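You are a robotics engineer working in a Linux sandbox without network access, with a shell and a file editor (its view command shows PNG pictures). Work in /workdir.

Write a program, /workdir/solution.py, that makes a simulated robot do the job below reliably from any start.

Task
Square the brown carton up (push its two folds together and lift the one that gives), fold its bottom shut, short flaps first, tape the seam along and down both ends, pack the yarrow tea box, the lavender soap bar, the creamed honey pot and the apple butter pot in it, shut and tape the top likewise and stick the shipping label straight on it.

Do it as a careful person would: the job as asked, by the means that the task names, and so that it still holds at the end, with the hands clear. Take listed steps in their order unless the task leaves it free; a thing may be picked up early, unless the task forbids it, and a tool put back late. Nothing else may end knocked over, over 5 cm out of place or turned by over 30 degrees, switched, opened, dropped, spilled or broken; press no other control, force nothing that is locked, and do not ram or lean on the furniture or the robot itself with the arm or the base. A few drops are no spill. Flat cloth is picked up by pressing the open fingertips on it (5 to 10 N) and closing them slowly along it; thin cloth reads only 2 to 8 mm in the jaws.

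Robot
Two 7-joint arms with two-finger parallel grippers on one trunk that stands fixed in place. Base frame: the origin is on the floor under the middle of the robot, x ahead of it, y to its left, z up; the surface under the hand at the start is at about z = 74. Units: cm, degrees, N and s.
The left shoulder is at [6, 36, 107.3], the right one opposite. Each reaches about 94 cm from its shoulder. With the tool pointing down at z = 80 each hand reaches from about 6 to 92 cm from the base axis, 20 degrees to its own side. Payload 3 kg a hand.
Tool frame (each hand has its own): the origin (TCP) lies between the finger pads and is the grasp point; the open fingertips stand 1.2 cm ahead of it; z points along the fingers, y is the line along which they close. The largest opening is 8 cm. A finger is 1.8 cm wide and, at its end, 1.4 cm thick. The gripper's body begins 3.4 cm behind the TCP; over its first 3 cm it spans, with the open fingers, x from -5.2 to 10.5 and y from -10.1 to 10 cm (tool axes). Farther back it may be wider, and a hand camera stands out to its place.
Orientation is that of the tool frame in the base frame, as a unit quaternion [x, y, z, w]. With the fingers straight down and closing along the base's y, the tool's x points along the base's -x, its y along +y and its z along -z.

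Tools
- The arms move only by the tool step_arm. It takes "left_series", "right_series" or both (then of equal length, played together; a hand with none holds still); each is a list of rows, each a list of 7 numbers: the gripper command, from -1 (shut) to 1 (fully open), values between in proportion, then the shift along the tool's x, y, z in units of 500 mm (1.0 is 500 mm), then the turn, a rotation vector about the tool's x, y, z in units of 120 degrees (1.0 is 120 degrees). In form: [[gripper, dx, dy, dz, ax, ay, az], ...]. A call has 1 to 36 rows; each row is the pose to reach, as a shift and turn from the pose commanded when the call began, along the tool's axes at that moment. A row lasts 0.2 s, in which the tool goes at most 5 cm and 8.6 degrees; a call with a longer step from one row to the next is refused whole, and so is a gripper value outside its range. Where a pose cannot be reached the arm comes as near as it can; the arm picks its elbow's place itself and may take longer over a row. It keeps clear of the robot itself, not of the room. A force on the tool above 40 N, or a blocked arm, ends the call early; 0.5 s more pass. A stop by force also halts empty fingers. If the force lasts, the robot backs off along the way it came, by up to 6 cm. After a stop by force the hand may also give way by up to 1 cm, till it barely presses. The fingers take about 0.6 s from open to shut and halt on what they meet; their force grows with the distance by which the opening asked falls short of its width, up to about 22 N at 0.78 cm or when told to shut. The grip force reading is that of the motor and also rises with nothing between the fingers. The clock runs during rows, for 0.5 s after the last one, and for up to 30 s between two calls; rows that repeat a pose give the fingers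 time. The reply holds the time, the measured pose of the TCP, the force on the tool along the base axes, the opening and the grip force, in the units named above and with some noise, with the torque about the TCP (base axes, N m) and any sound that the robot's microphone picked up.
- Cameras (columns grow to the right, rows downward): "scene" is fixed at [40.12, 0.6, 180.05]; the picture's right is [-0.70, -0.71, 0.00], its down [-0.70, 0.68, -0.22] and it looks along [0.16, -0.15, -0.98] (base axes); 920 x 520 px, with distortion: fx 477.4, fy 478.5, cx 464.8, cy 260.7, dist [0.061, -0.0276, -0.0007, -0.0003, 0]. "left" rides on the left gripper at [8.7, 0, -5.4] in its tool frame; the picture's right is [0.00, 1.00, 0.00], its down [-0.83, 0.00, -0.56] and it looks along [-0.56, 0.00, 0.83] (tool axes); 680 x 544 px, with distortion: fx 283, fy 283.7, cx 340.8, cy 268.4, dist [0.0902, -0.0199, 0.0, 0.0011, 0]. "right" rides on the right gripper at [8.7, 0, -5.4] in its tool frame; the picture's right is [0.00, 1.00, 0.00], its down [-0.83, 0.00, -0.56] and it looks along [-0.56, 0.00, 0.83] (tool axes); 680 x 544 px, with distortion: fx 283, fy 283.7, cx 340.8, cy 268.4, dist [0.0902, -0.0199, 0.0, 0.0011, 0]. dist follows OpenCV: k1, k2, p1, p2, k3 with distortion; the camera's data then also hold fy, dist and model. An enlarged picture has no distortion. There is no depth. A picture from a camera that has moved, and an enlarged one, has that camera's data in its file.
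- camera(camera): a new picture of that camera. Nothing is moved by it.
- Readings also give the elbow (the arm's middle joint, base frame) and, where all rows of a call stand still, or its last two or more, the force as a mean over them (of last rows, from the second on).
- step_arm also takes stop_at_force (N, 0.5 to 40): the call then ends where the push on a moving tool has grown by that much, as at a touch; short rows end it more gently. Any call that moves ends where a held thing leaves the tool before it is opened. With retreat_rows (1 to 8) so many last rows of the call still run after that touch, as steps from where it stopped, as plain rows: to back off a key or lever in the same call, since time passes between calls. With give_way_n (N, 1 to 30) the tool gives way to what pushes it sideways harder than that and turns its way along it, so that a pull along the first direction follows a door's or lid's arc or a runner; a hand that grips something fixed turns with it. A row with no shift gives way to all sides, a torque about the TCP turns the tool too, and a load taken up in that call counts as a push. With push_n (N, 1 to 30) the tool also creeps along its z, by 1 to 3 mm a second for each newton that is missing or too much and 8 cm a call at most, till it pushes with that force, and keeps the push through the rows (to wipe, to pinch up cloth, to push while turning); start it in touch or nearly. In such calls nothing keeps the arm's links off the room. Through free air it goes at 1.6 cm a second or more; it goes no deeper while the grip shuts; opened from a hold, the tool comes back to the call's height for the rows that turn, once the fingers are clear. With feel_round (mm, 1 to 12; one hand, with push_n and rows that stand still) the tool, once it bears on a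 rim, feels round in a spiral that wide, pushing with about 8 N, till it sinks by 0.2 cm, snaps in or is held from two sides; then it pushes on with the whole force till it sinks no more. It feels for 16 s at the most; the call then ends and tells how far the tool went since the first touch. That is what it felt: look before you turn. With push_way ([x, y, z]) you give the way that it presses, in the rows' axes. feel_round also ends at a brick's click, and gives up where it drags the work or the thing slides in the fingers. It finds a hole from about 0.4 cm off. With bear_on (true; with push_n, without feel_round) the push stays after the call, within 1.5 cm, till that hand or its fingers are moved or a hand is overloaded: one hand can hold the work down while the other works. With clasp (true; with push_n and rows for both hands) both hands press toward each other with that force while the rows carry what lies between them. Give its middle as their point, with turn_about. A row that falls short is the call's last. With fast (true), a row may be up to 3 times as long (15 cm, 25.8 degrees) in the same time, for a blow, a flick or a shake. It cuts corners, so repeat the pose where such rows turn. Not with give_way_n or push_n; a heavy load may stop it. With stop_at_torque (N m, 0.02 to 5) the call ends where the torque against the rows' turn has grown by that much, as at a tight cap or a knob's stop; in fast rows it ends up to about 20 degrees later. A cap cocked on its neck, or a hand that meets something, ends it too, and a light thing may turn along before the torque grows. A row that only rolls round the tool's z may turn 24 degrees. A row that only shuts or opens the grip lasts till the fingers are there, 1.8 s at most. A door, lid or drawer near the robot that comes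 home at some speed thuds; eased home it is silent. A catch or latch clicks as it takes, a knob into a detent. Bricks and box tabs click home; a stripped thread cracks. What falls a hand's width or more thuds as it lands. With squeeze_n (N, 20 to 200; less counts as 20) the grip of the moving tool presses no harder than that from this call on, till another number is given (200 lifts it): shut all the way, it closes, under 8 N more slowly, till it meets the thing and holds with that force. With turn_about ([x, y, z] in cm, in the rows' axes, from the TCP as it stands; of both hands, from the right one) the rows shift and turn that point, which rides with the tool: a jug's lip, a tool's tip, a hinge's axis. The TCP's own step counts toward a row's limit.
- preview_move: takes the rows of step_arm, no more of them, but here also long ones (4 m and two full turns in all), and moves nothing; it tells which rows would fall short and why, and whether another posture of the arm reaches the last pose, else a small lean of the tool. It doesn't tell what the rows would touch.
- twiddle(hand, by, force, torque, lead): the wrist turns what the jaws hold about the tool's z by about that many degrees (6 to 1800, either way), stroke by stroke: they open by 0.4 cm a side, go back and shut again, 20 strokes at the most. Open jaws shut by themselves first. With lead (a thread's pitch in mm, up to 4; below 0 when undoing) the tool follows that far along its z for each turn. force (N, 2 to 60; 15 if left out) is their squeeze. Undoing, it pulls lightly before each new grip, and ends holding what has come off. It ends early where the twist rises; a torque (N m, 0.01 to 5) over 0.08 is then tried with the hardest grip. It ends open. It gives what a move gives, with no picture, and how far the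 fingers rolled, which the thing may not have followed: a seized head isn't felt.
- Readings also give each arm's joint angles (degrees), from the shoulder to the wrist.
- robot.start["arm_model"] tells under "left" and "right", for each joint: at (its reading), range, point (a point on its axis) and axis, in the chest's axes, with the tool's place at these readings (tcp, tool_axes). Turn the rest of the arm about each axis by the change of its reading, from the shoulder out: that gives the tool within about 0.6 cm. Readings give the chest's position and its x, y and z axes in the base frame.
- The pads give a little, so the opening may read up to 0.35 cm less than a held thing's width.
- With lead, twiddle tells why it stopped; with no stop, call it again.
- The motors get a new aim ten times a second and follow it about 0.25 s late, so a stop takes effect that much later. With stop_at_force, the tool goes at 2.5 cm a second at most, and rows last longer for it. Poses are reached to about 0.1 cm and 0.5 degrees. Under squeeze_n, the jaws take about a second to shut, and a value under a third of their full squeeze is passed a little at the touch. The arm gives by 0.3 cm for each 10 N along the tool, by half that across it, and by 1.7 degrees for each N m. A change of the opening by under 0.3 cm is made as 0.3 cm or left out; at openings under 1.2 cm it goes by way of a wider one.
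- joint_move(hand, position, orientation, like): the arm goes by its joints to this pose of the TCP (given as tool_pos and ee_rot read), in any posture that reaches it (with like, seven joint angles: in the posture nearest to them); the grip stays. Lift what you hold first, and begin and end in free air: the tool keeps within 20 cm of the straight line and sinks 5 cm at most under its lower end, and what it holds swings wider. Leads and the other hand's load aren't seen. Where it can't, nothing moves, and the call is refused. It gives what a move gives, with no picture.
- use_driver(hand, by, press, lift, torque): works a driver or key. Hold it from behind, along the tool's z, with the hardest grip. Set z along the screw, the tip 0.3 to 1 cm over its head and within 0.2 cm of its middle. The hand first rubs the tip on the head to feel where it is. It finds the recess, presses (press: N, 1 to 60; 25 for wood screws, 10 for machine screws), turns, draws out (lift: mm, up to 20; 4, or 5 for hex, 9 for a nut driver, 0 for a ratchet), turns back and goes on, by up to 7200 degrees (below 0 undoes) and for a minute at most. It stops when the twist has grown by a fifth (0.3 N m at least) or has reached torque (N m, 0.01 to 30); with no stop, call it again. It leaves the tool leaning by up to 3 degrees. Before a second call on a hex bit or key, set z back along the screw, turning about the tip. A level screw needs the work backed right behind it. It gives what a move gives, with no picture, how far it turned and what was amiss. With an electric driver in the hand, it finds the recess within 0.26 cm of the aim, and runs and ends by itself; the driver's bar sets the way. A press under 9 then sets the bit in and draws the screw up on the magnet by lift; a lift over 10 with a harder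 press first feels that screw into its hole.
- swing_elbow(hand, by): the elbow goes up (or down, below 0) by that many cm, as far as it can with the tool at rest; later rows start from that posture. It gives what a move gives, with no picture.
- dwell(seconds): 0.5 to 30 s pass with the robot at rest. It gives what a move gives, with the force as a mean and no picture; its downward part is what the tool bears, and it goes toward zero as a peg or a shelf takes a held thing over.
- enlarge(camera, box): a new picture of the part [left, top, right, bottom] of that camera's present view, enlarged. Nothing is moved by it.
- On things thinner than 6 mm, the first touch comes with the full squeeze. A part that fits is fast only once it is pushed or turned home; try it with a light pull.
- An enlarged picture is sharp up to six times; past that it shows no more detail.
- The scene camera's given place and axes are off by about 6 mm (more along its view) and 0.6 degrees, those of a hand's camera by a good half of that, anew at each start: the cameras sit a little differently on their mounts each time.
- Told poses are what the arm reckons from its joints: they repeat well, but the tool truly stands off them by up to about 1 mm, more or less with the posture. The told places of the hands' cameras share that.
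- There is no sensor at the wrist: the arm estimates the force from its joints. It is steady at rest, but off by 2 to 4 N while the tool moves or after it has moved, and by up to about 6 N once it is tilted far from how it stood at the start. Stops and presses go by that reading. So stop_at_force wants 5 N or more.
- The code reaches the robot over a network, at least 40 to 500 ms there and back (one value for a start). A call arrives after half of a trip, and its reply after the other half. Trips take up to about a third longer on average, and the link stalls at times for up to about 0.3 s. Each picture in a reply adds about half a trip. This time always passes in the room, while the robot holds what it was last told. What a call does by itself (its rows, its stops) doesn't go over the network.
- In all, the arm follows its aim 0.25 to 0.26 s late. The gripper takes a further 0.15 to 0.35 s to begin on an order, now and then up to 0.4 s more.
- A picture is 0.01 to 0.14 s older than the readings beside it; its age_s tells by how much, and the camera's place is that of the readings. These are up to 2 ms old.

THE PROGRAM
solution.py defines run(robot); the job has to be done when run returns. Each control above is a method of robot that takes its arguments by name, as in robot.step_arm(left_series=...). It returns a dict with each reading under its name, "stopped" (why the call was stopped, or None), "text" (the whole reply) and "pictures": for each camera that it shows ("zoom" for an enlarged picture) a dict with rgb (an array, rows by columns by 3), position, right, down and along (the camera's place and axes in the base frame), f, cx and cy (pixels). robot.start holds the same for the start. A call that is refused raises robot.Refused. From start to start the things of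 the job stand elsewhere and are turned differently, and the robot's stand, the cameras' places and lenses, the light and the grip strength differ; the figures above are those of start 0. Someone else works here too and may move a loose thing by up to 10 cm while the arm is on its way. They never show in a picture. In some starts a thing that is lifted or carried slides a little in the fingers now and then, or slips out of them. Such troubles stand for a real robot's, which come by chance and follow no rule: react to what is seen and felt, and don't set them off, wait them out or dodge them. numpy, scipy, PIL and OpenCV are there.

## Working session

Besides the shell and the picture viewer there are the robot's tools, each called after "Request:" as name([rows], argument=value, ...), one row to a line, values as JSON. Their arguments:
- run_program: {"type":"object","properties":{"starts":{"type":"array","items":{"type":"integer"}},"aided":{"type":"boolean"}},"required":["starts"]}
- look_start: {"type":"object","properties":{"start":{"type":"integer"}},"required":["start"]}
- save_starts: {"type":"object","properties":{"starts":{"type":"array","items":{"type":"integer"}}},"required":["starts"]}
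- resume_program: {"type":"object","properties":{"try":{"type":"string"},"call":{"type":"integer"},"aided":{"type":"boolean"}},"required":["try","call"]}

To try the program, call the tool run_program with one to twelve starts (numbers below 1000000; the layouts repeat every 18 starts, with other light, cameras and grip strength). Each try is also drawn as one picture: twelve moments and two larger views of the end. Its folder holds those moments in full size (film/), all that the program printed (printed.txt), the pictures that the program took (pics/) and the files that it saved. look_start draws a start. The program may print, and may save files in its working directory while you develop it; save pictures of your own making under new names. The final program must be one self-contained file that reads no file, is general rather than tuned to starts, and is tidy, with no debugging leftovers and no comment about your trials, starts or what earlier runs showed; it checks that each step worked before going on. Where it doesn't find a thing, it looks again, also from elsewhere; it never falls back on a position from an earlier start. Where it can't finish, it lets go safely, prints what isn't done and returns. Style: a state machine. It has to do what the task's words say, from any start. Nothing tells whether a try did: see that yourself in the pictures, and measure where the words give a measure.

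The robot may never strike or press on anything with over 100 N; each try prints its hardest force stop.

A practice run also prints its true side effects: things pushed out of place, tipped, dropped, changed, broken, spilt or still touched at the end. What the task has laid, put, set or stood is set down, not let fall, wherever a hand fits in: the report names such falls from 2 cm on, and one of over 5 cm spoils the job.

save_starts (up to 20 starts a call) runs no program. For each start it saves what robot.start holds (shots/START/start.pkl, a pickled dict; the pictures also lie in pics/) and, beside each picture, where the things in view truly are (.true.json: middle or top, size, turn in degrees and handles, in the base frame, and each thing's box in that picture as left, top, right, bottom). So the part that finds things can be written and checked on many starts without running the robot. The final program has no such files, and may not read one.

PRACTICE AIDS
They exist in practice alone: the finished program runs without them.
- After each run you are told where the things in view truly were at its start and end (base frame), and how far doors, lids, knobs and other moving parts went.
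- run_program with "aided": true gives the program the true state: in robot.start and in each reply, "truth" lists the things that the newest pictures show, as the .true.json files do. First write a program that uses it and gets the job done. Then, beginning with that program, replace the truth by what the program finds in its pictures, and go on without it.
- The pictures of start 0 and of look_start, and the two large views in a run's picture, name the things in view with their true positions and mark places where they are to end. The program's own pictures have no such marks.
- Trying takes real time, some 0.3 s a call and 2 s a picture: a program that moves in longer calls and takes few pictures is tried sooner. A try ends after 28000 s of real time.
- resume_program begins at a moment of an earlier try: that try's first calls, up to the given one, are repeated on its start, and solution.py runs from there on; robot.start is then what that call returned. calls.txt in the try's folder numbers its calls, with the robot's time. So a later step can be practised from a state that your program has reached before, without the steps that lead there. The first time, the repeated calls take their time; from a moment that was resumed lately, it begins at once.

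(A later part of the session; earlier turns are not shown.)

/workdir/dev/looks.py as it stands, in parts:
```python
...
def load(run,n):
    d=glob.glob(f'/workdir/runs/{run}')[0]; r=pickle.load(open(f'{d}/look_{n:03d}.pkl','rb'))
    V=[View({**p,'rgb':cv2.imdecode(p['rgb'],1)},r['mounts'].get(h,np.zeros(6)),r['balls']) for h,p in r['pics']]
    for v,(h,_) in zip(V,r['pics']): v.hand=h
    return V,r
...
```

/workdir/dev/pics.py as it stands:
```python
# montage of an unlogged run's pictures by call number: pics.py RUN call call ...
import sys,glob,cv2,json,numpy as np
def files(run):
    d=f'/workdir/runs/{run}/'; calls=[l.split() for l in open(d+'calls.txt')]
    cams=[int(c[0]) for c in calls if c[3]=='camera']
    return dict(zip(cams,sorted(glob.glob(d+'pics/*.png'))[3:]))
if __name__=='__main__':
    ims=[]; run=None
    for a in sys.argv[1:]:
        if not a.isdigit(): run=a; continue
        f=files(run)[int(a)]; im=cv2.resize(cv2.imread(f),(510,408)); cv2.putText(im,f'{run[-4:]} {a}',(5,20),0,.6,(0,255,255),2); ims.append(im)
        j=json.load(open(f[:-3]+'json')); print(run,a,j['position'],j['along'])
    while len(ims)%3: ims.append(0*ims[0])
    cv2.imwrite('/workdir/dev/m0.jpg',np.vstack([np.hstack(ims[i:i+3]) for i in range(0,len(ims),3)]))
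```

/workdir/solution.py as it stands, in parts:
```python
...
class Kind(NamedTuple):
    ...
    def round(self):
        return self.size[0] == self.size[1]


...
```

```bash
cd /workdir; cmp solution.py versions/v3.py && echo same; cd dev; python3 - <<'EOF'
import json,numpy as np
from pics import files
for run,lo,hi in (('081_start1095',130,300),('081_start1055',245,340)):
  print(run)
  fs=files(run)
  for call,f in fs.items():
    if 'left' not in f or not lo<call<hi: continue
    j=json.load(open(f[:-3]+'json')); k=json.load(open(fs[call+1][:-3]+'json'))
    print(call,np.round(j['position']),np.round(j['along'],2),np.round(k['position']),np.round(k['along'],2))
EOF
awk '$1>=140 {printf "%s:%s %s; ", $1,$2,substr($4,1,5)}' ../runs/081_start1095/calls.txt
```

```text
same
081_start1095
135 [79. 16. 94.] [-0.01  0.08 -1.  ] [ 52. -60. 118.] [ 0.14  0.54 -0.83]
141 [65. -9. 97.] [-0.  -0.6 -0.8] [ 65. -57.  97.] [-0.    0.61 -0.79]
144 [67. -2. 97.] [ 0.   -0.61 -0.79] [ 67. -51.  97.] [ 0.    0.61 -0.8 ]
148 [ 66.   3. 101.] [ 0.   -0.57 -0.82] [ 67. -58. 102.] [-0.    0.48 -0.88]
152 [ 67.   3. 101.] [-0.   -0.56 -0.83] [ 67. -58. 101.] [-0.01  0.47 -0.88]
156 [ 66.   3. 101.] [-0.   -0.56 -0.83] [ 58. -47. 100.] [ 0.56  0.24 -0.79]
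163 [ 66.   7. 101.] [-0.   -0.56 -0.83] [ 58. -29. 114.] [ 0.56  0.24 -0.79]
168 [ 67.   6. 102.] [ 0.01 -0.98 -0.19] [ 67. -50. 102.] [-0.01  0.98 -0.19]
173 [ 59.  11. 106.] [ 0.48 -0.88 -0.  ] [ 54. -36. 106.] [ 0.65  0.76 -0.01]
180 [ 46. -11. 117.] [ 0.75 -0.08 -0.66] [ 78. -14. 117.] [-0.76  0.08 -0.65]
193 [ 58.  16. 120.] [ 0.21 -0.   -0.98] [ 58. -52. 120.] [ 0.21  0.   -0.98]
197 [ 63.  10. 117.] [ 0.03 -0.41 -0.91] [ 63. -40. 117.] [ 0.04  0.41 -0.91]
201 [ 52.  28. 118.] [ 0.14 -0.54 -0.83] [ 48. -77. 116.] [ 0.49  0.   -0.87]
204 [ 52.  28. 118.] [ 0.14 -0.54 -0.83] [ 56. -54. 116.] [ 0.25 -0.42 -0.87]
209 [ 51. -10. 117.] [ 0.72 -0.23 -0.66] [ 85. -21. 120.] [-0.54  0.17 -0.82]
216 [ 42.  -2. 115.] [ 0.66 -0.38 -0.65] [ 81. -24. 116.] [-0.65  0.38 -0.65]
220 [ 53.  -7. 117.] [ 0.65 -0.38 -0.66] [ 84. -25. 120.] [-0.49  0.28 -0.83]
227 [ 42.  -2. 115.] [ 0.66 -0.38 -0.65] [ 81. -24. 115.] [-0.66  0.37 -0.66]
231 [ 53.  -6. 117.] [ 0.65 -0.39 -0.65] [ 84. -25. 120.] [-0.49  0.29 -0.82]
238 [ 42.  -2. 115.] [ 0.65 -0.38 -0.66] [ 81. -24. 115.] [-0.66  0.37 -0.66]
242 [ 53.  -7. 117.] [ 0.66 -0.38 -0.65] [ 85. -25. 120.] [-0.49  0.28 -0.83]
249 [ 42.  -2. 115.] [ 0.65 -0.38 -0.66] [ 81. -24. 116.] [-0.65  0.38 -0.66]
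253 [ 52.  -6. 117.] [ 0.66 -0.38 -0.65] [ 85. -25. 120.] [-0.49  0.28 -0.82]
260 [ 42.  -2. 115.] [ 0.65 -0.38 -0.66] [ 81. -24. 115.] [-0.66  0.38 -0.65]
081_start1055
247 [ 69. -16. 109.] [-0.21  0.16 -0.96] [ 52. -60. 118.] [ 0.14  0.55 -0.83]
252 [56. 34. 94.] [-0.23 -0.13 -0.96] [ 52. -60. 118.] [ 0.14  0.55 -0.83]
258 [ 69. -17. 108.] [-0.21  0.17 -0.96] [ 52. -60. 118.] [ 0.14  0.55 -0.83]
264 [ 69. -17. 108.] [-0.21  0.17 -0.96] [ 52. -60. 118.] [ 0.14  0.55 -0.83]
270 [ 75.  10. 107.] [-0.44 -0.57 -0.69] [ 45. -29. 107.] [ 0.45  0.57 -0.69]
275 [ 71.   5. 105.] [-0.45 -0.57 -0.69] [ 49. -24. 105.] [ 0.44  0.57 -0.69]
280 [ 38.   8. 107.] [ 0.44 -0.35 -0.83] [ 82. -27. 108.] [-0.44  0.35 -0.83]
286 [ 57.   0. 107.] [ 0.28 -0.78 -0.56] [ 68. -31. 107.] [-0.28  0.78 -0.55]
290 [ 57.   7. 112.] [ 0.22 -0.6  -0.77] [ 72. -33. 112.] [-0.22  0.6  -0.77]
295 [ 57.   0. 107.] [ 0.28 -0.78 -0.56] [ 68. -31. 107.] [-0.28  0.78 -0.55]
299 [ 57.   7. 112.] [ 0.22 -0.6  -0.77] [ 72. -33. 112.] [-0.23  0.6  -0.77]
304 [ 57.   0. 107.] [ 0.28 -0.78 -0.56] [ 68. -31. 107.] [-0.28  0.78 -0.55]
308 [ 57.   7. 112.] [ 0.22 -0.6  -0.77] [ 72. -33. 112.] [-0.22  0.6  -0.77]
313 [ 57.   0. 107.] [ 0.28 -0.78 -0.56] [ 68. -31. 107.] [-0.28  0.78 -0.56]
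317 [ 57.   7. 112.] [ 0.22 -0.6  -0.77] [ 72. -33. 112.] [-0.22  0.6  -0.77]
322 [ 57.   0. 107.] [ 0.28 -0.78 -0.56] [ 68. -31. 107.] [-0.29  0.78 -0.56]
326 [ 57.   7. 112.] [ 0.22 -0.6  -0.77] [ 72. -34. 112.] [-0.22  0.6  -0.77]
331 [ 57.   0. 107.] [ 0.28 -0.78 -0.56] [ 68. -31. 107.] [-0.28  0.78 -0.56]
140:297.2 joint; 141:297.3 camer; 142:297.4 camer; 143:304.4 step_; 144:304.5 camer; 145:304.6 camer; 146:308.0 joint; 147:310.0 joint; 148:310.1 camer; 149:310.2 camer; 150:319.7 step_; 151:327.3 step_; 152:327.4 camer; 153:327.5 camer; 154:332.9 step_; 155:335.5 joint; 156:335.6 camer; 157:335.7 camer; 158:345.0 step_; 159:352.8 step_; 160:356.6 step_; 161:367.2 dwell; 162:372.1 step_; 163:372.3 camer; 164:372.5 camer; 165:376.3 joint; 166:378.6 joint; 167:380.7 joint; 168:380.7 camer; 169:380.9 camer; 170:389.7 step_; 171:397.5 step_; 172:400.7 step_; 173:400.8 camer; 174:400.9 camer; 175:404.0 step_; 176:406.3 joint; 177:408.4 joint; 178:411.4 joint; 179:413.9 joint; 180:414.0 camer; 181:414.1 camer; 182:420.3 step_; 183:421.4 dwell; 184:424.4 step_; 185:427.0 step_; 186:432.2 step_; 187:434.3 joint; 188:436.4 joint; 189:438.1 joint; 190:440.5 joint; 191:442.7 joint; 192:444.0 joint; 193:444.1 camer; 194:444.2 camer; 195:446.9 joint; 196:449.1 joint; 197:449.2 camer; 198:449.3 camer; 199:465.4 joint; 200:467.6 joint; 201:467.7 camer; 202:467.8 camer; 203:471.4 joint; 204:471.6 camer; 205:471.8 camer; 206:480.4 joint; 207:483.4 joint; 208:486.1 joint; 209:486.2 camer; 210:486.3 camer; 211:491.9 step_; 212:493.0 dwell; 213:497.3 step_; 214:502.9 dwell; 215:505.8 step_; 216:505.9 camer; 217:506.0 camer; 218:510.4 joint; 219:511.6 joint; 220:511.7 camer; 221:511.8 camer; 222:517.5 step_; 223:518.5 dwell; 224:522.7 step_; 225:528.3 dwell; 226:531.1 step_; 227:531.1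 camer; 228:531.3 camer; 229:535.7 joint; 230:537.0 joint; 231:537.1 camer; 232:537.2 camer; 233:542.8 step_; 234:543.9 dwell; 235:548.0 step_; 236:553.6 dwell; 237:556.5 step_; 238:556.6 camer; 239:556.7 camer; 240:561.1 joint; 241:562.5 joint; 242:562.6 camer; 243:562.7 camer; 244:568.4 step_; 245:569.5 dwell; 246:573.6 step_; 247:579.2 dwell; 248:582.0 step_; 249:582.1 camer; 250:582.2 camer; 251:586.4 joint; 252:587.7 joint; 253:587.8 camer; 254:587.9 camer; 255:593.3 step_; 256:594.3 dwell; 257:598.5 step_; 258:604.1 dwell; 259:607.0 step_; 260:607.1 camer; 261:607.2 camer; 262:612.0 joint; 263:615.0 joint; 
```

View /workdir/runs/081_start1095/film.png

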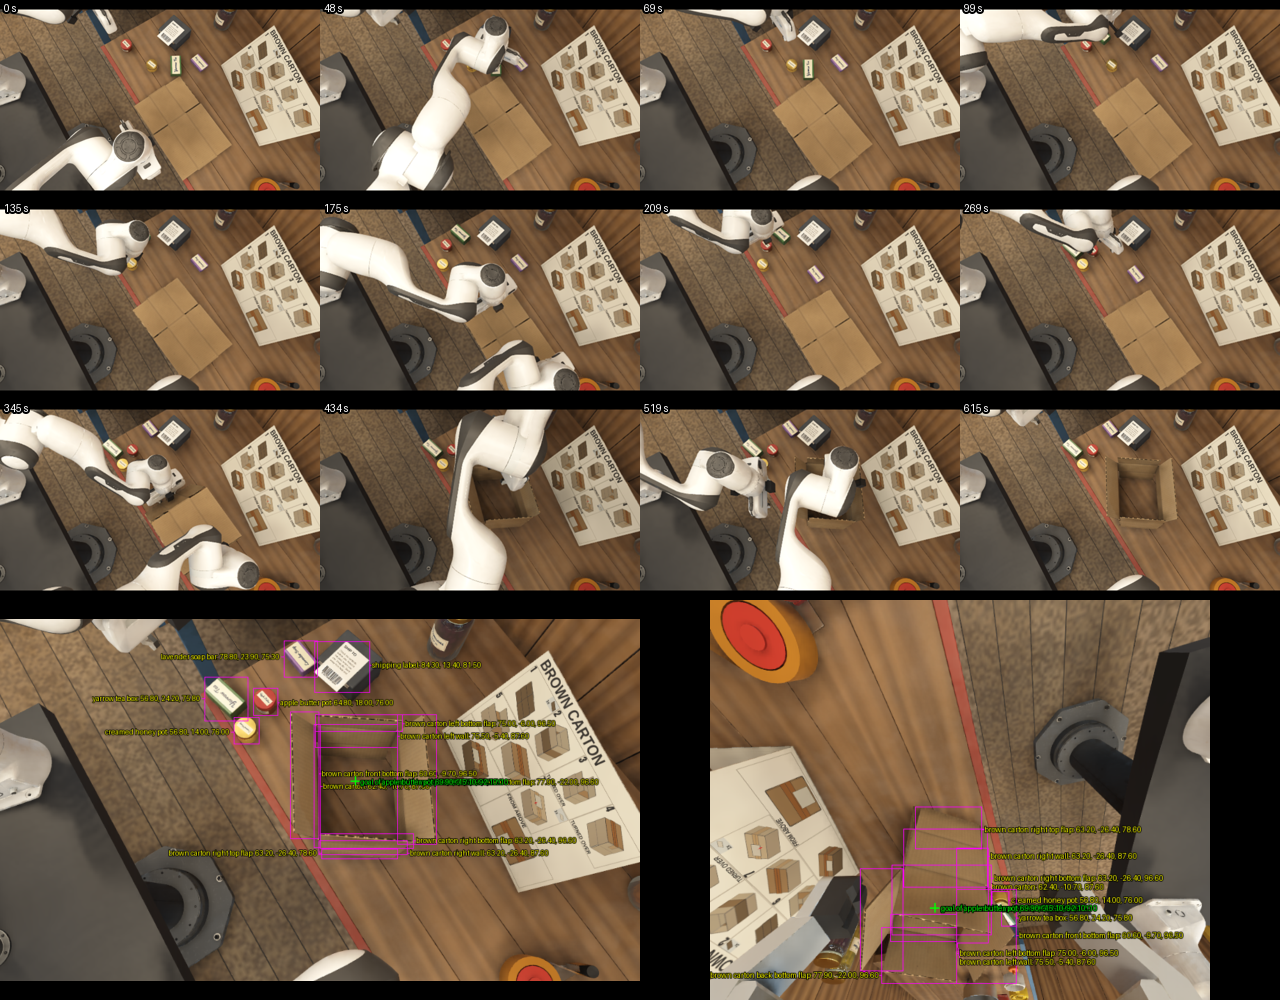

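```bash
cd /workdir; wc -l src/*; cat src/6_job.py
```

```text
   163 src/1_base.py
   269 src/2_things.py
   298 src/3_vision.py
   416 src/4_arms.py
   453 src/5_moves.py
   710 src/6_job.py
  2309 total
# -------------------------------------------------------------------------------------------- the job

TRIES = 6
STAND_YAWS = (72, 78, 84, 90)
SURVEY_POSES = [{LEFT: ((64, 16, 112), 0, 22), RIGHT: ((64, -52, 112), 0, 22)},
                {LEFT: ((64, 2, 110), -85, 10), RIGHT: ((64, -32, 110), 85, 10)},
                {LEFT: ((52, 24, 118), -30, 15), RIGHT: ((52, -40, 118), 30, 15)}]


def is_for_a_good(trouble):
    """Whether the trouble is only that one of the goods stands in the way."""
    return isinstance(trouble, Blocked) and trouble.name in KINDS


def cheapest(options, plan_for, enough=3):
    """Of the first few options that can be planned, the one with the cheapest plan, and that plan."""
    plans, troubles = [], [Cramped("there is no place for the move")]
    for option in options:
        try:
            plans.append((option, plan_for(option)))
        except Trouble as trouble:
            troubles.append(trouble)
        if len(plans) == enough:
            break
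    if not plans:
        raise max(troubles[::-1], key=is_for_a_good)
    return min(plans, key=lambda entry: entry[1].cost)


def usual_shapes(carton):
    if carton.stance == LYING:
        return [replace(carton, corner=corner) for corner in (2, 20, 92)]
    if carton.sealed:
        return [replace(carton, corner=90)]
    tube = Carton(carton.x, carton.y, carton.yaw, carton.stance, 90)
    return [replace(tube, **long, **short) for long, short in product(({}, LONG_SPREAD, LONG_AJAR), ({}, SHORT_SHUT))]


def squaring_moves(gaping, along, stand):
    squared = square_up(gaping, along)
    return [squared, stand_up(squared.goal, stand)]


def opening_moves(flat, stand):
    gaping = push_folds(flat)
    return [gaping, *squaring_moves(gaping.goal, 6, stand)]


def standing_moves(stand, fold):
    return [stand_up(Carton(stand.x, stand.y - 3, -90, corner=92), stand), spread_long_flaps(stand, fold)]


def folding_moves(fold):
    """The short flaps have to be within reach even if the carton lags behind the hands that bring it."""
    lagging = fold.put(fold.at(0.5, -1.5, 0), **LONG_SPREAD)
    return [fold_short_flaps(lagging), spread_long_flaps(replace(fold, stance=UPRIGHT, yaw=20), fold),
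            fold_short_flaps(replace(lagging, stance=UPRIGHT, yaw=fold.yaw - 8))]


def taping_moves(fold, tape, gun):
    shut = [fold_long_flaps(replace(fold, stance=stance, **LONG_SPREAD, **SHORT_SHUT), tape)
            for stance in (INVERTED, UPRIGHT)]
    taped = [whole_taping(move.goal, gun, gun) for move in shut]
    turned = turn_over(taped[0].goal, tape)
    return [*shut, *taped, turned, spread_long_flaps(turned.goal, fold)]


def room_for(moves):
    """The balls near the table that cover the hands and the carton in these moves."""
    balls = np.vstack([part for move in moves for part in (swept(move.legs, move.opening), move.carton_balls())])
    return balls[balls[:, 2] - balls[:, 3] < TABLE + 7]


def grasp_yaws(good):
    """The yaws at which the left hand can take the good."""
    yaws = range(-210, 91, 30) if good.kind.round else wrap(good.yaw, 180) + np.array([-180, 0, 180])
    return [yaw for yaw in yaws if -240 < yaw < 110]


def moving_ways(good, goal):
    return [Way(yaw, yaw + goal.yaw - good.yaw, lean, 9)
            for lean, yaw in product((good.kind.lean, 0, 30), grasp_yaws(good))]


def packing_ways(good, carton):
    return [Way(yaw, carton.yaw - 270, good.kind.lean, 23) for yaw in grasp_yaws(good)]


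def place_in(carton, name, under=None):
    return Good(*carton.at(0, KINDS[name].aside, 0)[:2], carton.yaw + 90, name, under.top if under else TABLE + CARD)


def jaws_for(good):
    return good.kind.size[1] + 1.8


class Job:
    """The states are the methods from `survey` on. Each one does a step and looks at the result; `next_state` then
    tells from what was seen which step is due, so a step that did not work is done again."""

    def __init__(self, robot):
        self.robot, self.things = robot, {}
        self.rig = Rig(robot, self.things)
        self.mounts = {hand: np.zeros(6) for hand in HANDS}
        self.flat_site = self.stand_site = self.fold_site = self.tape_site = self.gun_home = self.keep_out = None
        self.packed, self.taped, self.label = {}, [], None
        self.in_way, self.needed, self.put_off = None, np.empty((0, 4)), set()
        self.carton_guesses, self.new_tape, self.pressed, self.finished = [], False, False, False
        self.tries, self.attempt = Counter(), 0

    @property
    def carton(self):
        return self.things[CARTON]

    @property
    def gun(self):
        return self.things[GUN]

    def run(self):
        state = self.survey
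        while not self.finished:
            self.attempt = self.tries[self.step(state)]
            self.tries[self.step(state)] += 1
            if self.attempt >= TRIES * (4 if state in (self.make_room, self.recover, self.finish) else 1):
                self.finished, state = state == self.finish, self.finish
                continue
            try:
                state = state() or self.next_state()
            except Trouble as trouble:
                print(f"{state.__name__}: {trouble}")
                state = self.state_after(trouble, state)
        for part in self.not_done():
            print("Not done:", part)

    def step(self, state):
        return state.__name__, len(self.packed), len(self.taped)

    def may_try(self, state):
        """Whether a step that the job can do without has tries left."""
        return self.tries[self.step(state)] < TRIES - 2

    def next_state(self):
        carton, to_pack = self.carton, self.taped and len(self.packed) < len(KINDS)
        if self.new_tape:
            return self.inspect
        tend_gun = {Gun.ON_EDGE: self.tip_gun, Gun.FLIPPED: self.flip_gun}.get(self.gun.roll, self.put_gun_back)
        if (self.gun.roll or not self.gun.is_near(self.gun_home, 3, 15, 360)) and self.may_try(tend_gun):
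            return tend_gun
        if carton.stance == LYING:
            unhandy = (name for name in KINDS if name not in self.put_off and not self.is_handy(self.things[name]))
            self.in_way = next(unhandy, None)
            if self.in_way:
                return self.make_room
            if carton.corner < 10:
                return self.open_up if carton.is_near(self.flat_site, 2.5, 5) else self.lay_out
            return self.square if carton.corner < 82 else self.stand
        if carton.stance == INVERTED and INVERTED in self.taped:
            return self.turn
        if UPRIGHT in self.taped:
            return self.finish if self.pressed else self.press if self.label else self.stick
        if carton.sealed:
            return self.tape
        if min(carton.left, carton.right) > 25 and not to_pack:
            is_ready = min(carton.left, carton.right) > 37 and carton.lines_up_with(self.tape_site)
            return self.tape if is_ready else self.fold_long
        if min(carton.far, carton.near) > 82 and not to_pack:
            return self.fold_long
        if not carton.is_spread:
            return self.spread
        if abs(carton.aside_to(self.fold_site)) > 2.5 and self.may_try(self.move_back):
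            return self.move_back
        return self.pack if to_pack else self.fold_short

    def state_after(self, trouble, state):
        if state in (self.survey, self.inspect, self.finish):
            return state
        if isinstance(trouble, Cramped) and self.may_try(self.move_back):
            adrift = self.carton.stance == INVERTED and not self.carton.is_near(self.tape_site, 1.5, 4)
            if (state == self.tape and adrift) or (state == self.fold_short and not is_for_a_good(trouble)):
                return self.move_back
        if is_for_a_good(trouble):
            self.in_way, self.needed = trouble.name, trouble.balls
            return self.make_room
        if state == self.make_room and not isinstance(trouble, (Moved, Lost)):
            flat_in_way = isinstance(trouble, Blocked) and trouble.name == CARTON and self.carton.corner < 10
            open_in_way = isinstance(trouble, Cramped) and self.carton.is_spread
            if (flat_in_way or open_in_way) and self.may_try(self.move_aside):
                return self.move_aside
            self.put_off.add(self.in_way)
        if isinstance(trouble, Cramped) and state in (self.open_up, self.square) and self.carton.corner < 45:
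            return self.lay_out if self.may_try(self.lay_out) else self.recover
        return self.next_state() if isinstance(trouble, Moved) else self.recover

    def not_done(self):
        stands = CARTON in self.things and self.carton.stance != LYING
        straight = self.pressed and abs(wrap(self.label.yaw - self.carton.yaw, 180)) < 5
        parts = {"squaring the carton up": stands, "shutting and taping its bottom": INVERTED in self.taped,
                 **{f"packing the {name}": name in self.packed for name in KINDS},
                 "shutting and taping its top": UPRIGHT in self.taped, "sticking the label on straight": straight}
        return [part for part, done in parts.items() if not done]

    # ---- looking

    def views(self):
        balls = np.vstack([part for hand in HANDS for part in self.rig.balls(hand)])
        pictures = {hand: self.robot.camera(camera=hand)["pictures"][hand] for hand in HANDS}
        return [View(pictures[hand], self.mounts[hand], balls) for hand in HANDS]

    def views_all_round(self):
        views = []
        for poses in SURVEY_POSES[:2 + (self.attempt > 0)]:
            self.rig.bring({hand: self.rig.natural(hand, Pose(np.array(place, float), leaning(-heading(yaw), lean)))
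                            for hand, (place, yaw, lean) in poses.items()})
            views += self.views()
        return views

    def look(self, *names, angles=()):
        """Finds the named things anew, and any loose thing that has left its place in sight."""
        views = self.views()
        for name in [*names, *(name for name in (GUN, *KINDS) if name in self.things and name not in names)]:
            thing, others = self.things[name], shapes_of(self.things, [name])
            if name in names or (is_in_sight(thing, views, others) and not is_there(thing, views, others, 0.5)):
                seen = locate(thing, views, others, angles=angles * (name == CARTON))
                if seen and (name in names or not seen.is_near(thing, 1.5, 10)):
                    self.things[name] = seen
                elif name in names:
                    raise Lost(f"the {name} is not in sight")
        return views

    def find_carton(self, views):
        """Finds the carton in a shape that its last move may have left it in, or else in any of its usual shapes."""
        others = shapes_of(self.things, [CARTON])
        for guesses in (self.carton_guesses or [self.carton], usual_shapes(self.carton)):
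            fits = [locate(guess, views, others, angles=guess.ANGLES) for guess in guesses]
            if any(fits):
                self.things[CARTON] = max(filter(None, fits), key=lambda fit: merits(fit, views, others).mean())
                self.carton_guesses = []
                return
        raise Lost("the carton is not in sight")

    def find_gun(self):
        """Looks down on the gun's end of the bench, and finds the gun there whichever way it lies."""
        views, others, beyond_reach = [], shapes_of(self.things, [GUN]), max(self.gun_home.x - 60, 0)
        for place, yaw in (((-4, -8, 110), 0), ((0, 8, 110), -60)):
            pose = Pose(self.gun_home.place + place - beyond_reach * X, leaning(-heading(yaw), 20 - beyond_reach))
            self.rig.bring({RIGHT: self.rig.natural(RIGHT, pose), LEFT: self.rig.rest_posture(LEFT)})
            views += self.views()
        fits = [locate(replace(self.gun_home, roll=roll), views, others, (24, 30), 180) for roll in Gun.RESTS]
        self.things[GUN] = max(filter(None, fits), key=lambda fit: merits(fit, views, others).mean(), default=self.gun)

    def approach(self, plan, openings, *names):
        """Brings the hands to the start of a move, and looks from there whether the plan still holds."""
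        before = dict(self.things)
        self.rig.grip(openings)
        self.rig.begin(plan)
        self.look(*names)
        for name, thing in self.things.items():
            if not thing.is_near(before[name], 2, 8):
                raise Moved(f"the {name} has moved")

    # ---- planning

    def check_way(self, name, balls):
        """Makes sure that the thing comes up against no other where these balls are."""
        now = self.things[name].balls()
        for other, thing in sorted(self.things.items(), key=lambda entry: entry[0] in KINDS):
            if other not in (name, BENCH) and room(balls, thing.blocks()) < min(0.8, room(now, thing.blocks()) - 0.2):
                raise Blocked(other, balls)

    def plan_move(self, move):
        self.check_way(CARTON, move.carton_balls())
        return self.rig.plan(move.legs, move.opening, move.touching, move.start)

    def cost_of(self, moves):
        """What it costs the arms to make the moves and to clear the goods away for them."""
        balls, goods = room_for(moves), {name: self.things.pop(name) for name in KINDS}
        try:
            return (sum(self.plan_move(move).cost for move in moves)
                    + 8 * sum(room(balls, good.blocks()) < 0.5 for good in goods.values()))
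        except Trouble:
            return np.inf
        finally:
            self.things.update(goods)

    def choose_sites(self):
        """Picks where on the bench the carton is opened, is stood up, has its short flaps folded and is taped."""
        def ranked(sites, moves_at, start=None):
            costs = [self.cost_of(moves_at(site)) + 0.15 * np.linalg.norm(site.place - (start or site).place)
                     for site in sites]
            if min(costs) == np.inf:
                raise Cramped("the bench has no room for the carton")
            return [sites[i] for i in np.argsort(costs) if costs[i] < np.inf]

        edge, gun = self.things[BENCH].x, self.gun_home
        xs = np.clip(60, edge + 10, max(edge + 12, 48)) + np.array([0, 4, 8])
        flats = [Carton(x + 1, y, -90) for x, y in product(xs, range(-34, -9, 3))]
        folds = [Carton(x, y, yaw, INVERTED, 90) for x, y, yaw in product(xs, range(-29, -8, 4), (60, 52))]
        for fold in ranked(folds, folding_moves):
            stands, across = [replace(fold, yaw=yaw) for yaw in STAND_YAWS], heading((fold.yaw + 20) / 2 + 90)
            tapes = [fold.put(fold.place + aside * across, yaw=20) for aside in (0, -4, 4, -8)]
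            tapes = [site for site in tapes if site.x >= xs[0]]
            with suppress(Cramped):
                stand = ranked(stands, lambda site: standing_moves(site, fold))[0]
                tape = ranked(tapes, lambda site: taping_moves(fold, site, gun), fold)[0]
< truncated lines 313-405 >
... lift, jaws_for(good), [name])
        return self.rig.plan(reach + lift + lower + leave, jaws_for(good), [name] + [CARTON] * (goal.foot > TABLE))

    def carry_good(self, name, goal_for, way):
        """Takes the good, sees how it sits in the fingers, sets it down at its goal and finds it there."""
        good, planned = self.things[name], goal_for()
        reach, lift, lower, _ = carry(good, planned, way)
        self.take(LEFT, reach, good.kind.size[1], squeeze_n=20)
        self.rig.perform(*lift)
        shift = self.rig.aim[LEFT].p - lower[-1].poses[LEFT][-1].p
        nominal = HeldGood(*(planned.place + shift)[:2], planned.yaw, name, planned.foot + shift[2] - 0.15)
        self.things[name] = nominal
        try:
            views = self.look(*[CARTON] * (planned.foot > TABLE))
        finally:
            self.things[name] = good
        held, goal = locate_held(nominal, unit(self.rig.aim[LEFT].R[:, 0] * [1, 1, 0]), views), goal_for()
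        if not (held and held.is_near(nominal, 1.5, 10)):
            raise Trouble(f"the {name} sits badly in the fingers")
        aim = goal.put(goal.place + nominal.place - held.place, yaw=goal.yaw + nominal.yaw - held.yaw,
                       foot=goal.foot + nominal.foot - held.foot)
        _, _, lower, leave = carry(good, aim, way)
        self.set_down(LEFT, lower, jaws_for(good), leave)
        self.things[name] = goal
        self.look(name)

    def free_places(self, good):
        """Places on the bench where the good is clear of the work and of the other things, the best first."""
        bench, places, needed = self.things[BENCH], [], np.vstack([self.keep_out, self.needed])
        others = [block for name, thing in self.things.items() if name not in (good.name, BENCH)
                  for block in thing.blocks()]
        turns = (0,) if good.kind.round else (0, -45, 45, -90, 90)
        for x, y, by in product(np.arange(bench.x + 5, 80, 2), np.arange(-10, bench.y - 5, 2), turns):
            place = good.put((x, y), yaw=good.yaw + by)
            near, out = room(place.balls(), others), room(needed, place.blocks())
            if near > 1.2 and out > 1.2 and not place.is_near(good, 3, 90):
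                effort = 0.08 * np.linalg.norm(place.place - good.place) + 0.03 * abs(by)
                places.append((effort - min(near, 5) - 0.5 * min(out, 4), place))
        return (place for _, place in sorted(places, key=lambda entry: entry[0]) if self.is_handy(place))

    def slide_free(self, name):
        """Slides a good that the left hand cannot take to where it can, or else toward that hand."""
        good, bench = self.things[name], self.things[BENCH]
        shoulder = {hand: self.rig.arms[hand].points[0] * [1, 1, 0] for hand in HANDS}

        def plan_slide(goal, hand, roll, yaw):
            return self.rig.plan(slide(good, goal, hand, yaw, roll), OPEN if roll else SHUT, [name])

        def plan_for(option):
            goal, is_last = option
            self.check_way(name, np.vstack([where.balls() for where in good.way_to(goal)]))
            if is_last:
                self.plan_take(goal.put(goal.place + 1.5 * unit(good.place - goal.place)))
            return plan_slide(goal, hand, roll, yaw)

        def distance(where):
            return np.linalg.norm(where.place - shoulder[LEFT])

        holds = [(hand, 0, yaw - 90 * SIDE[hand]) for hand, yaw in product(HANDS, range(-120, 181, 30))]
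        try:
            (hand, roll, yaw), _ = cheapest(holds, lambda hold: plan_slide(good, *hold), len(holds))
        except Trouble:
            if good.kind.round:
                raise
            holds = [(hand, 14 * side, yaw_of(good.place - shoulder[hand]) - 90 * side)
                     for hand, side in product(HANDS, (1, -1))]
            (hand, roll, yaw), _ = cheapest(holds, lambda hold: plan_slide(good, *hold))
        goals = [good.put(good.place + far * heading(180 + side * off))
                 for far, off, side in product(range(4, 29, 3), range(5, 100, 10), (-1, 1))]
        goals = [goal for goal in goals if goal.x > bench.x + 6 and goal.y < bench.y - 6]
        nearer = sorted((goal for goal in goals if distance(goal) < distance(good) - 3), key=distance)
        (goal, _), plan = cheapest([*product(goals, [True]), *product(nearer, [False])], plan_for, 1)
        self.approach(plan, {hand: OPEN if roll else SHUT}, name)
        self.rig.perform(*slide(self.things[name], goal, hand, yaw, roll))
        self.rig.trail, self.things[name] = [], goal
        self.rig.grip({hand: OPEN})
        self.look(name)

    def can_take(self, name):
        """Whether the hand gets at the good, or would once another good is out of its way."""
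        try:
            return bool(self.plan_take(self.things[name]))
        except Trouble as trouble:
            if is_for_a_good(trouble):
                raise
            return False

    # ---- states

    def survey(self):
        self.things.update(survey(self.views_all_round(), self.mounts))
        for name in (BENCH, CARTON, GUN, FEEDER, *KINDS):
            if name not in self.things:
                raise Lost(f"the {name} is not in sight")
        self.gun_home = self.gun
        self.choose_sites()

    def lay_out(self):
        self.drag_to(self.flat_site)

    def move_aside(self):
        """The carton gives way to the hand that has to get at a good."""
        carton, good = self.carton, self.things[self.in_way]
        if carton.stance == LYING:
            return self.drag_to(carton.put(carton.place - 8 * Y, yaw=-90))
        away = -np.sign(carton.aside_to(good))
        far, _ = cheapest(range(1, 13), lambda far: self.plan_take(good, carton.put(carton.at(0, away * far, 0))), 1)
        self.shove_by(away * (far + 1))
        return self.make_room

    def move_back(self):
        """Brings the carton to the site that it has missed or has left for a good's sake."""
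        if self.carton.is_spread:
            self.shove_by(max(self.carton.aside_to(self.fold_site), 1, key=abs))
        else:
            self.work(lambda: [shift_inverted(self.carton, self.tape_site)])

    def make_room(self):
        name, good = self.in_way, self.things[self.in_way]
        if not self.can_take(name):
            return self.slide_free(name)
        options = ((goal, way) for goal in self.free_places(good) for way in moving_ways(good, goal))
        (goal, way), plan = cheapest(options, lambda option: self.plan_carry(name, *option), 6)
        self.approach(plan, {LEFT: jaws_for(good)}, name)
        self.carry_good(name, lambda: goal, way)
        return None

    def open_up(self):
        self.work(lambda: [push_folds(self.carton, 0.15 * self.attempt)])

    def square(self):
        ways = [9, 6, 3] if self.carton.corner < 45 else [0]
        ways.sort(key=lambda along: np.floor(self.cost_of(squaring_moves(self.carton, along, self.stand_site)) / 4))
        self.work(lambda: [square_up(self.carton, along, 10 + 6 * self.attempt) for along in ways])

    def stand(self):
        self.work(lambda: [stand_up(self.carton, replace(self.fold_site, yaw=yaw)) for yaw in STAND_YAWS])

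    def spread(self):
        self.work(lambda: [spread_long_flaps(self.carton, self.fold_site, lean) for lean in (15, 0, -15)])

    def fold_short(self):
        self.work(lambda: [fold_short_flaps(self.carton, 8 + 7 * self.attempt)])

    def fold_long(self):
        self.work(lambda: [fold_long_flaps(self.carton, self.tape_site, 18 + 4 * self.attempt)])

    def tape(self):
        if self.gun.roll:
            raise Trouble("the tape gun lies the wrong way up")
        plan = self.plan_move(whole_taping(self.carton, self.gun, self.gun_home))
        self.approach(plan, {LEFT: OPEN, RIGHT: GUN_JAWS}, GUN, CARTON)
        with self.holding_gun(self.carton):
            try:
                self.run_tape()
            except Trouble as trouble:
                if RIGHT not in self.rig.held:
                    raise
                print(f"tape: {trouble}")
                self.rig.perform(Leg({hand: [self.rig.aim[hand].raised(12)] for hand in HANDS}, 1.5))

    def put_gun_back(self):
        plan = self.rig.plan(sum(fetch_gun(self.gun, self.gun_home), []), GUN_JAWS, [GUN])
        self.approach(plan, {RIGHT: GUN_JAWS}, GUN)
        with self.holding_gun():
            pass

    def tip_gun(self):
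        hold, plan = cheapest(product((0, 180), (0, -25, 30)),
                              lambda hold: self.rig.plan(sum(tip_gun(self.gun, *hold), []), OPEN, [GUN]))
        self.approach(plan, {RIGHT: OPEN}, GUN)
        reach, lean, leave = tip_gun(self.gun, *hold)
        self.take(RIGHT, reach, 5.3, squeeze_n=20)
        self.rig.perform(*lean)
        self.let_go(RIGHT, OPEN, leave)
        self.find_gun()

    def flip_gun(self):
        home = self.gun_home
        goals = [home.put(home.at(-6, aside, 0), yaw=home.yaw + by) for aside, by in ((6, 0), (6, -30), (0, -15))]
        way, plan = cheapest(product(goals, (1, -1), (1, -1)),
                             lambda way: self.rig.plan(sum(flip_gun(self.gun, *way), []), GUN_JAWS, [GUN]), 8)
        self.approach(plan, {RIGHT: GUN_JAWS}, GUN)
        reach, lift, lower, leave = flip_gun(self.gun, *way)
        self.take(RIGHT, reach, 2.2, squeeze_n=20)
        self.rig.perform(*lift)
        self.set_down(RIGHT, lower, GUN_JAWS, leave)
        self.things[GUN] = way[0]
        self.find_gun()

    def run_tape(self):
        """That the roller bears is told on a wall by the wrist's give or the tape's sound, on the lid by the force."""
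        rig = self.rig
        rig.perform(*tape_seam(self.carton).hover)
        self.look(CARTON)
        carton = self.carton
        self.carton_guesses = [replace(carton, sealed=False, **LONG_AJAR), replace(carton, sealed=True, **ALL_SHUT)]
        self.new_tape = True
        rig.perform(*tape_seam(carton).to_far_end)
        shift = rig.creep(RIGHT, -0.2 * carton.ahead, lambda: rig.give(RIGHT, ROLLER) @ carton.ahead > 0.45)
        rig.perform(*tape_seam(carton, shift).to_lid)
        free = rig.force(RIGHT)[2]
        shift += rig.creep(RIGHT, -0.1 * Z, lambda: rig.force(RIGHT)[2] - free > 8)
        rig.perform(*tape_seam(carton, shift).far_half)
        rig.grip({LEFT: 4})
        rig.perform(*tape_seam(carton, shift).to_near_end)
        borne = max(min(rig.give(RIGHT, ROLLER) @ carton.ahead, 0) - 0.4, -0.55)
        for stretch in ("on_near_end", "down_near_end"):
            rig.sounds = ""
            rig.perform(*getattr(tape_seam(carton, shift), stretch))
            shift += rig.creep(RIGHT, 0.15 * carton.ahead,
                               lambda: "rip" in rig.sounds or rig.give(RIGHT, ROLLER) @ carton.ahead < borne)
        taping, rig.sounds = tape_seam(carton, shift), ""
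        for cut in taping.cuts:
            if "snap" not in rig.sounds:
                rig.perform(cut)
        rig.perform(*taping.leave)

    def inspect(self):
        """Looks at the tape from both ends of the carton."""
        self.rig.come_free()
        views = []
        for end in (1, -1):
            watches = [watch_end(self.carton, hand, end, *spot) for spot, hand in product(((17, 15), (12, 10)), HANDS)]
            self.rig.begin(cheapest(watches, lambda legs: self.rig.plan(legs, OPEN, []), 2)[1])
            views += self.views()
        self.find_carton(views)
        self.new_tape = False
        if self.carton.sealed and tape_shows(self.carton, views):
            self.taped.append(self.carton.stance)

    def turn(self):
        self.work(lambda: [turn_over(self.carton, replace(self.tape_site, yaw=yaw)) for yaw in (20, 12)])

    def pack(self):
        def place():
            return place_in(self.carton, name, self.packed.get(KINDS[name].rests_on))

        name = list(KINDS)[len(self.packed)]
        good = self.things[name]
        if good.foot == TABLE:
            ways = packing_ways(good, self.carton)
            try:
                way, plan = cheapest(ways, lambda way: self.plan_carry(name, place(), way), len(ways))
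            except Trouble as trouble:
                raise trouble if is_for_a_good(trouble) else Blocked(name, np.empty((0, 4)))
            self.approach(plan, {LEFT: jaws_for(good)}, name)
            self.carry_good(name, place, way)
        self.packed[name] = self.things.pop(name)

    def stick(self):
        (reach, peel), (lay, leave) = peel_label(self.things[FEEDER]), lay_label(self.carton)
        self.approach(self.rig.plan(reach + peel + lay + leave, 2.7, [FEEDER, CARTON]), {LEFT: 2.7}, FEEDER)
        reach, peel = peel_label(self.things[FEEDER])
        self.rig.perform(*reach)
        self.rig.grip({LEFT: SHUT}, squeeze_n=200)
        self.rig.perform(*peel)
        feeder = self.things[FEEDER]
        if is_there(Label(feeder.x, feeder.y, feeder.yaw), self.views(), [], 0.5):
            raise Trouble("the label is still on its feeder")
        self.rig.perform(*lay_label(self.carton)[0][:1])
        self.look(CARTON)
        lay, leave = lay_label(self.carton)
        self.rig.perform(*lay[1:])
        self.rig.grip({LEFT: 1.0})
        self.rig.trail = []
        self.label = Label(*self.carton.at(0, LABEL_ASIDE, 0)[:2], self.carton.yaw, self.carton.lid + 0.05)
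        self.rig.perform(*leave)

    def press(self):
        def find_label():
            seen = locate(self.label, self.look(CARTON), [], (6, 6))
            if not seen:
                raise Lost("the label is not on the carton")
            return seen

        self.rig.grip({LEFT: OPEN})
        come, dabs, go = press_label(self.label)
        self.rig.begin(self.rig.plan([*come, *sum(dabs, ()), *go], SHUT, [CARTON]))
        self.label = find_label()
        come, dabs, go = press_label(self.label)
        self.rig.grip({LEFT: SHUT})
        self.rig.perform(*come)
        for near, down, up in dabs:
            self.rig.perform(near)
            self.rig.feel(down, 8)
            self.rig.perform(up)
        self.rig.perform(*go)
        self.rig.grip({LEFT: OPEN})
        self.rig.trail = []
        self.label, self.pressed = find_label(), True

    def recover(self):
        """Frees the hands, and looks for the loose things from several sides: near their last places, then all over."""
        self.rig.come_free()
        views = self.views_all_round()
        self.find_carton(views)
        for name in [name for name in KINDS if name in self.things]:
            others = shapes_of(self.things, [name])
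            seen = locate(self.things[name], views, others) or search_bench(name, self.things[BENCH], views, others)
            if not seen:
                raise Lost(f"the {name} is not in sight")
            self.things[name] = seen
        self.find_gun()

    def finish(self):
        self.rig.come_free()
        self.rig.rest()
        self.finished = True
        return self.finish


def run(robot):
    Job(robot).run()
```

```bash
cd /workdir; sed -n 310,408p src/6_job.py
```

```text
        raise Trouble("the bench has no room for the carton")

    def plan_take(self, good, carton=None):
        """A plan to take the good if it stood there, with the carton as it is or as given."""
        return cheapest(moving_ways(good, good),
                        lambda way: self.rig.plan(carry(good, good, way)[0], jaws_for(good), [good.name], carton), 1)[1]

    def is_handy(self, good):
        """Whether a good that stands there is out of the way, and can be brought to the carton when its turn comes."""
        carton = self.carton
        if not (carton.stance == UPRIGHT and carton.is_spread and abs(carton.aside_to(self.fold_site)) <= 2.5):
            carton = replace(self.fold_site, stance=UPRIGHT, **LONG_SPREAD)

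        def plan_for(way):
            reach, lift, _, _ = carry(good, place_in(carton, good.name), way)
            return self.rig.plan(reach + lift, jaws_for(good), KINDS, carton)

        try:
            return room(self.keep_out, good.blocks()) > 0.5 and bool(cheapest(packing_ways(good, carton), plan_for, 1))
        except Trouble:
            return False

    # ---- moves that several states share

    def work(self, moves):
        """Makes the first move on the carton that can be made, and looks at what came of it."""
        index, plan = cheapest(range(len(moves())), lambda index: self.plan_move(moves()[index]), 1)
        self.approach(plan, dict.fromkeys(HANDS, moves()[index].opening), CARTON)
        move = moves()[index]
        start, goal = self.carton_guesses = [move.start, move.goal]
        self.rig.perform(*move.legs)
        self.rig.trail, self.things[CARTON], self.put_off = [], goal, set()
        self.look(CARTON, angles=[name for name in goal.ANGLES if abs(getattr(goal, name) - getattr(start, name)) > 3])
        self.carton_guesses = []

    def drag_to(self, site):
        holds = list(product((0, 4), (5, -3, -10)))
        self.work(lambda: [drag_flat(self.carton, site, lean, nearer) for nearer, lean in holds])

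    def shove_by(self, aside):
        hands = HANDS if aside > 0 else HANDS[::-1]
        self.work(lambda: [shove(self.carton, aside, hand) for hand in hands])

    def take(self, hand, reach, width, **options):
        """Goes down round a thing, feeling for a touch, and grips it."""
        self.rig.perform(*reach[:-1])
        if self.rig.feel(reach[-1], 14):
            raise Trouble("the fingers came down on something")
        self.rig.grip({hand: SHUT}, **options)
        if abs(self.rig.width(hand) - width) > 0.6:
            raise Trouble("the fingers missed their hold")
        self.rig.held[hand] = self.rig.width(hand)

    def set_down(self, hand, lower, opening, leave, leeway=1.2):
        """Lowers a thing until it bears on what is under it, and only then lets go."""
        self.rig.perform(*lower[:-1])
        self.rig.feel(lower[-1], 10)
        if self.rig.aim[hand].p[2] > lower[-1].poses[hand][-1].p[2] + leeway:
            raise Trouble("the thing does not go down into its place")
        self.let_go(hand, opening, leave)

    def let_go(self, hand, opening, leave):
        self.rig.grip({hand: opening})
        self.rig.trail = []
        self.rig.perform(*leave)

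    @contextmanager
    def holding_gun(self, carton=None):
        """Takes the gun and lifts it, high if for a carton; afterwards lays it in its home and finds it there."""
        reach, lift, lower, leave = fetch_gun(self.gun, self.gun_home, carton)
        self.take(RIGHT, reach, 2.2, squeeze_n=20)
        gun = self.things.pop(GUN)
        try:
            self.rig.perform(*lift)
            self.rig.grip({RIGHT: SHUT}, squeeze_n=200)
            self.rig.load[RIGHT] = (GUN_BALLS,)
            yield
            self.rig.trail = []
            self.set_down(RIGHT, lower, GUN_JAWS, leave, 4)
            gun = self.gun_home
        finally:
            self.things[GUN] = gun
        self.look(GUN)

    def plan_carry(self, name, goal, way):
        good = self.things[name]
        reach, lift, lower, leave = carry(good, goal, way)
        self.rig.check(reach + lift, jaws_for(good), [name])
        return self.rig.plan(reach + lift + lower + leave, jaws_for(good), [name] + [CARTON] * (goal.foot > TABLE))

    def carry_good(self, name, goal_for, way):
        """Takes the good, sees how it sits in the fingers, sets it down at its goal and finds it there."""
        good, planned = self.things[name], goal_for()
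        reach, lift, lower, _ = carry(good, planned, way)
        self.take(LEFT, reach, good.kind.size[1], squeeze_n=20)
        self.rig.perform(*lift)
        shift = self.rig.aim[LEFT].p - lower[-1].poses[LEFT][-1].p
        nominal = HeldGood(*(planned.place + shift)[:2], planned.yaw, name, planned.foot + shift[2] - 0.15)
        self.things[name] = nominal
```

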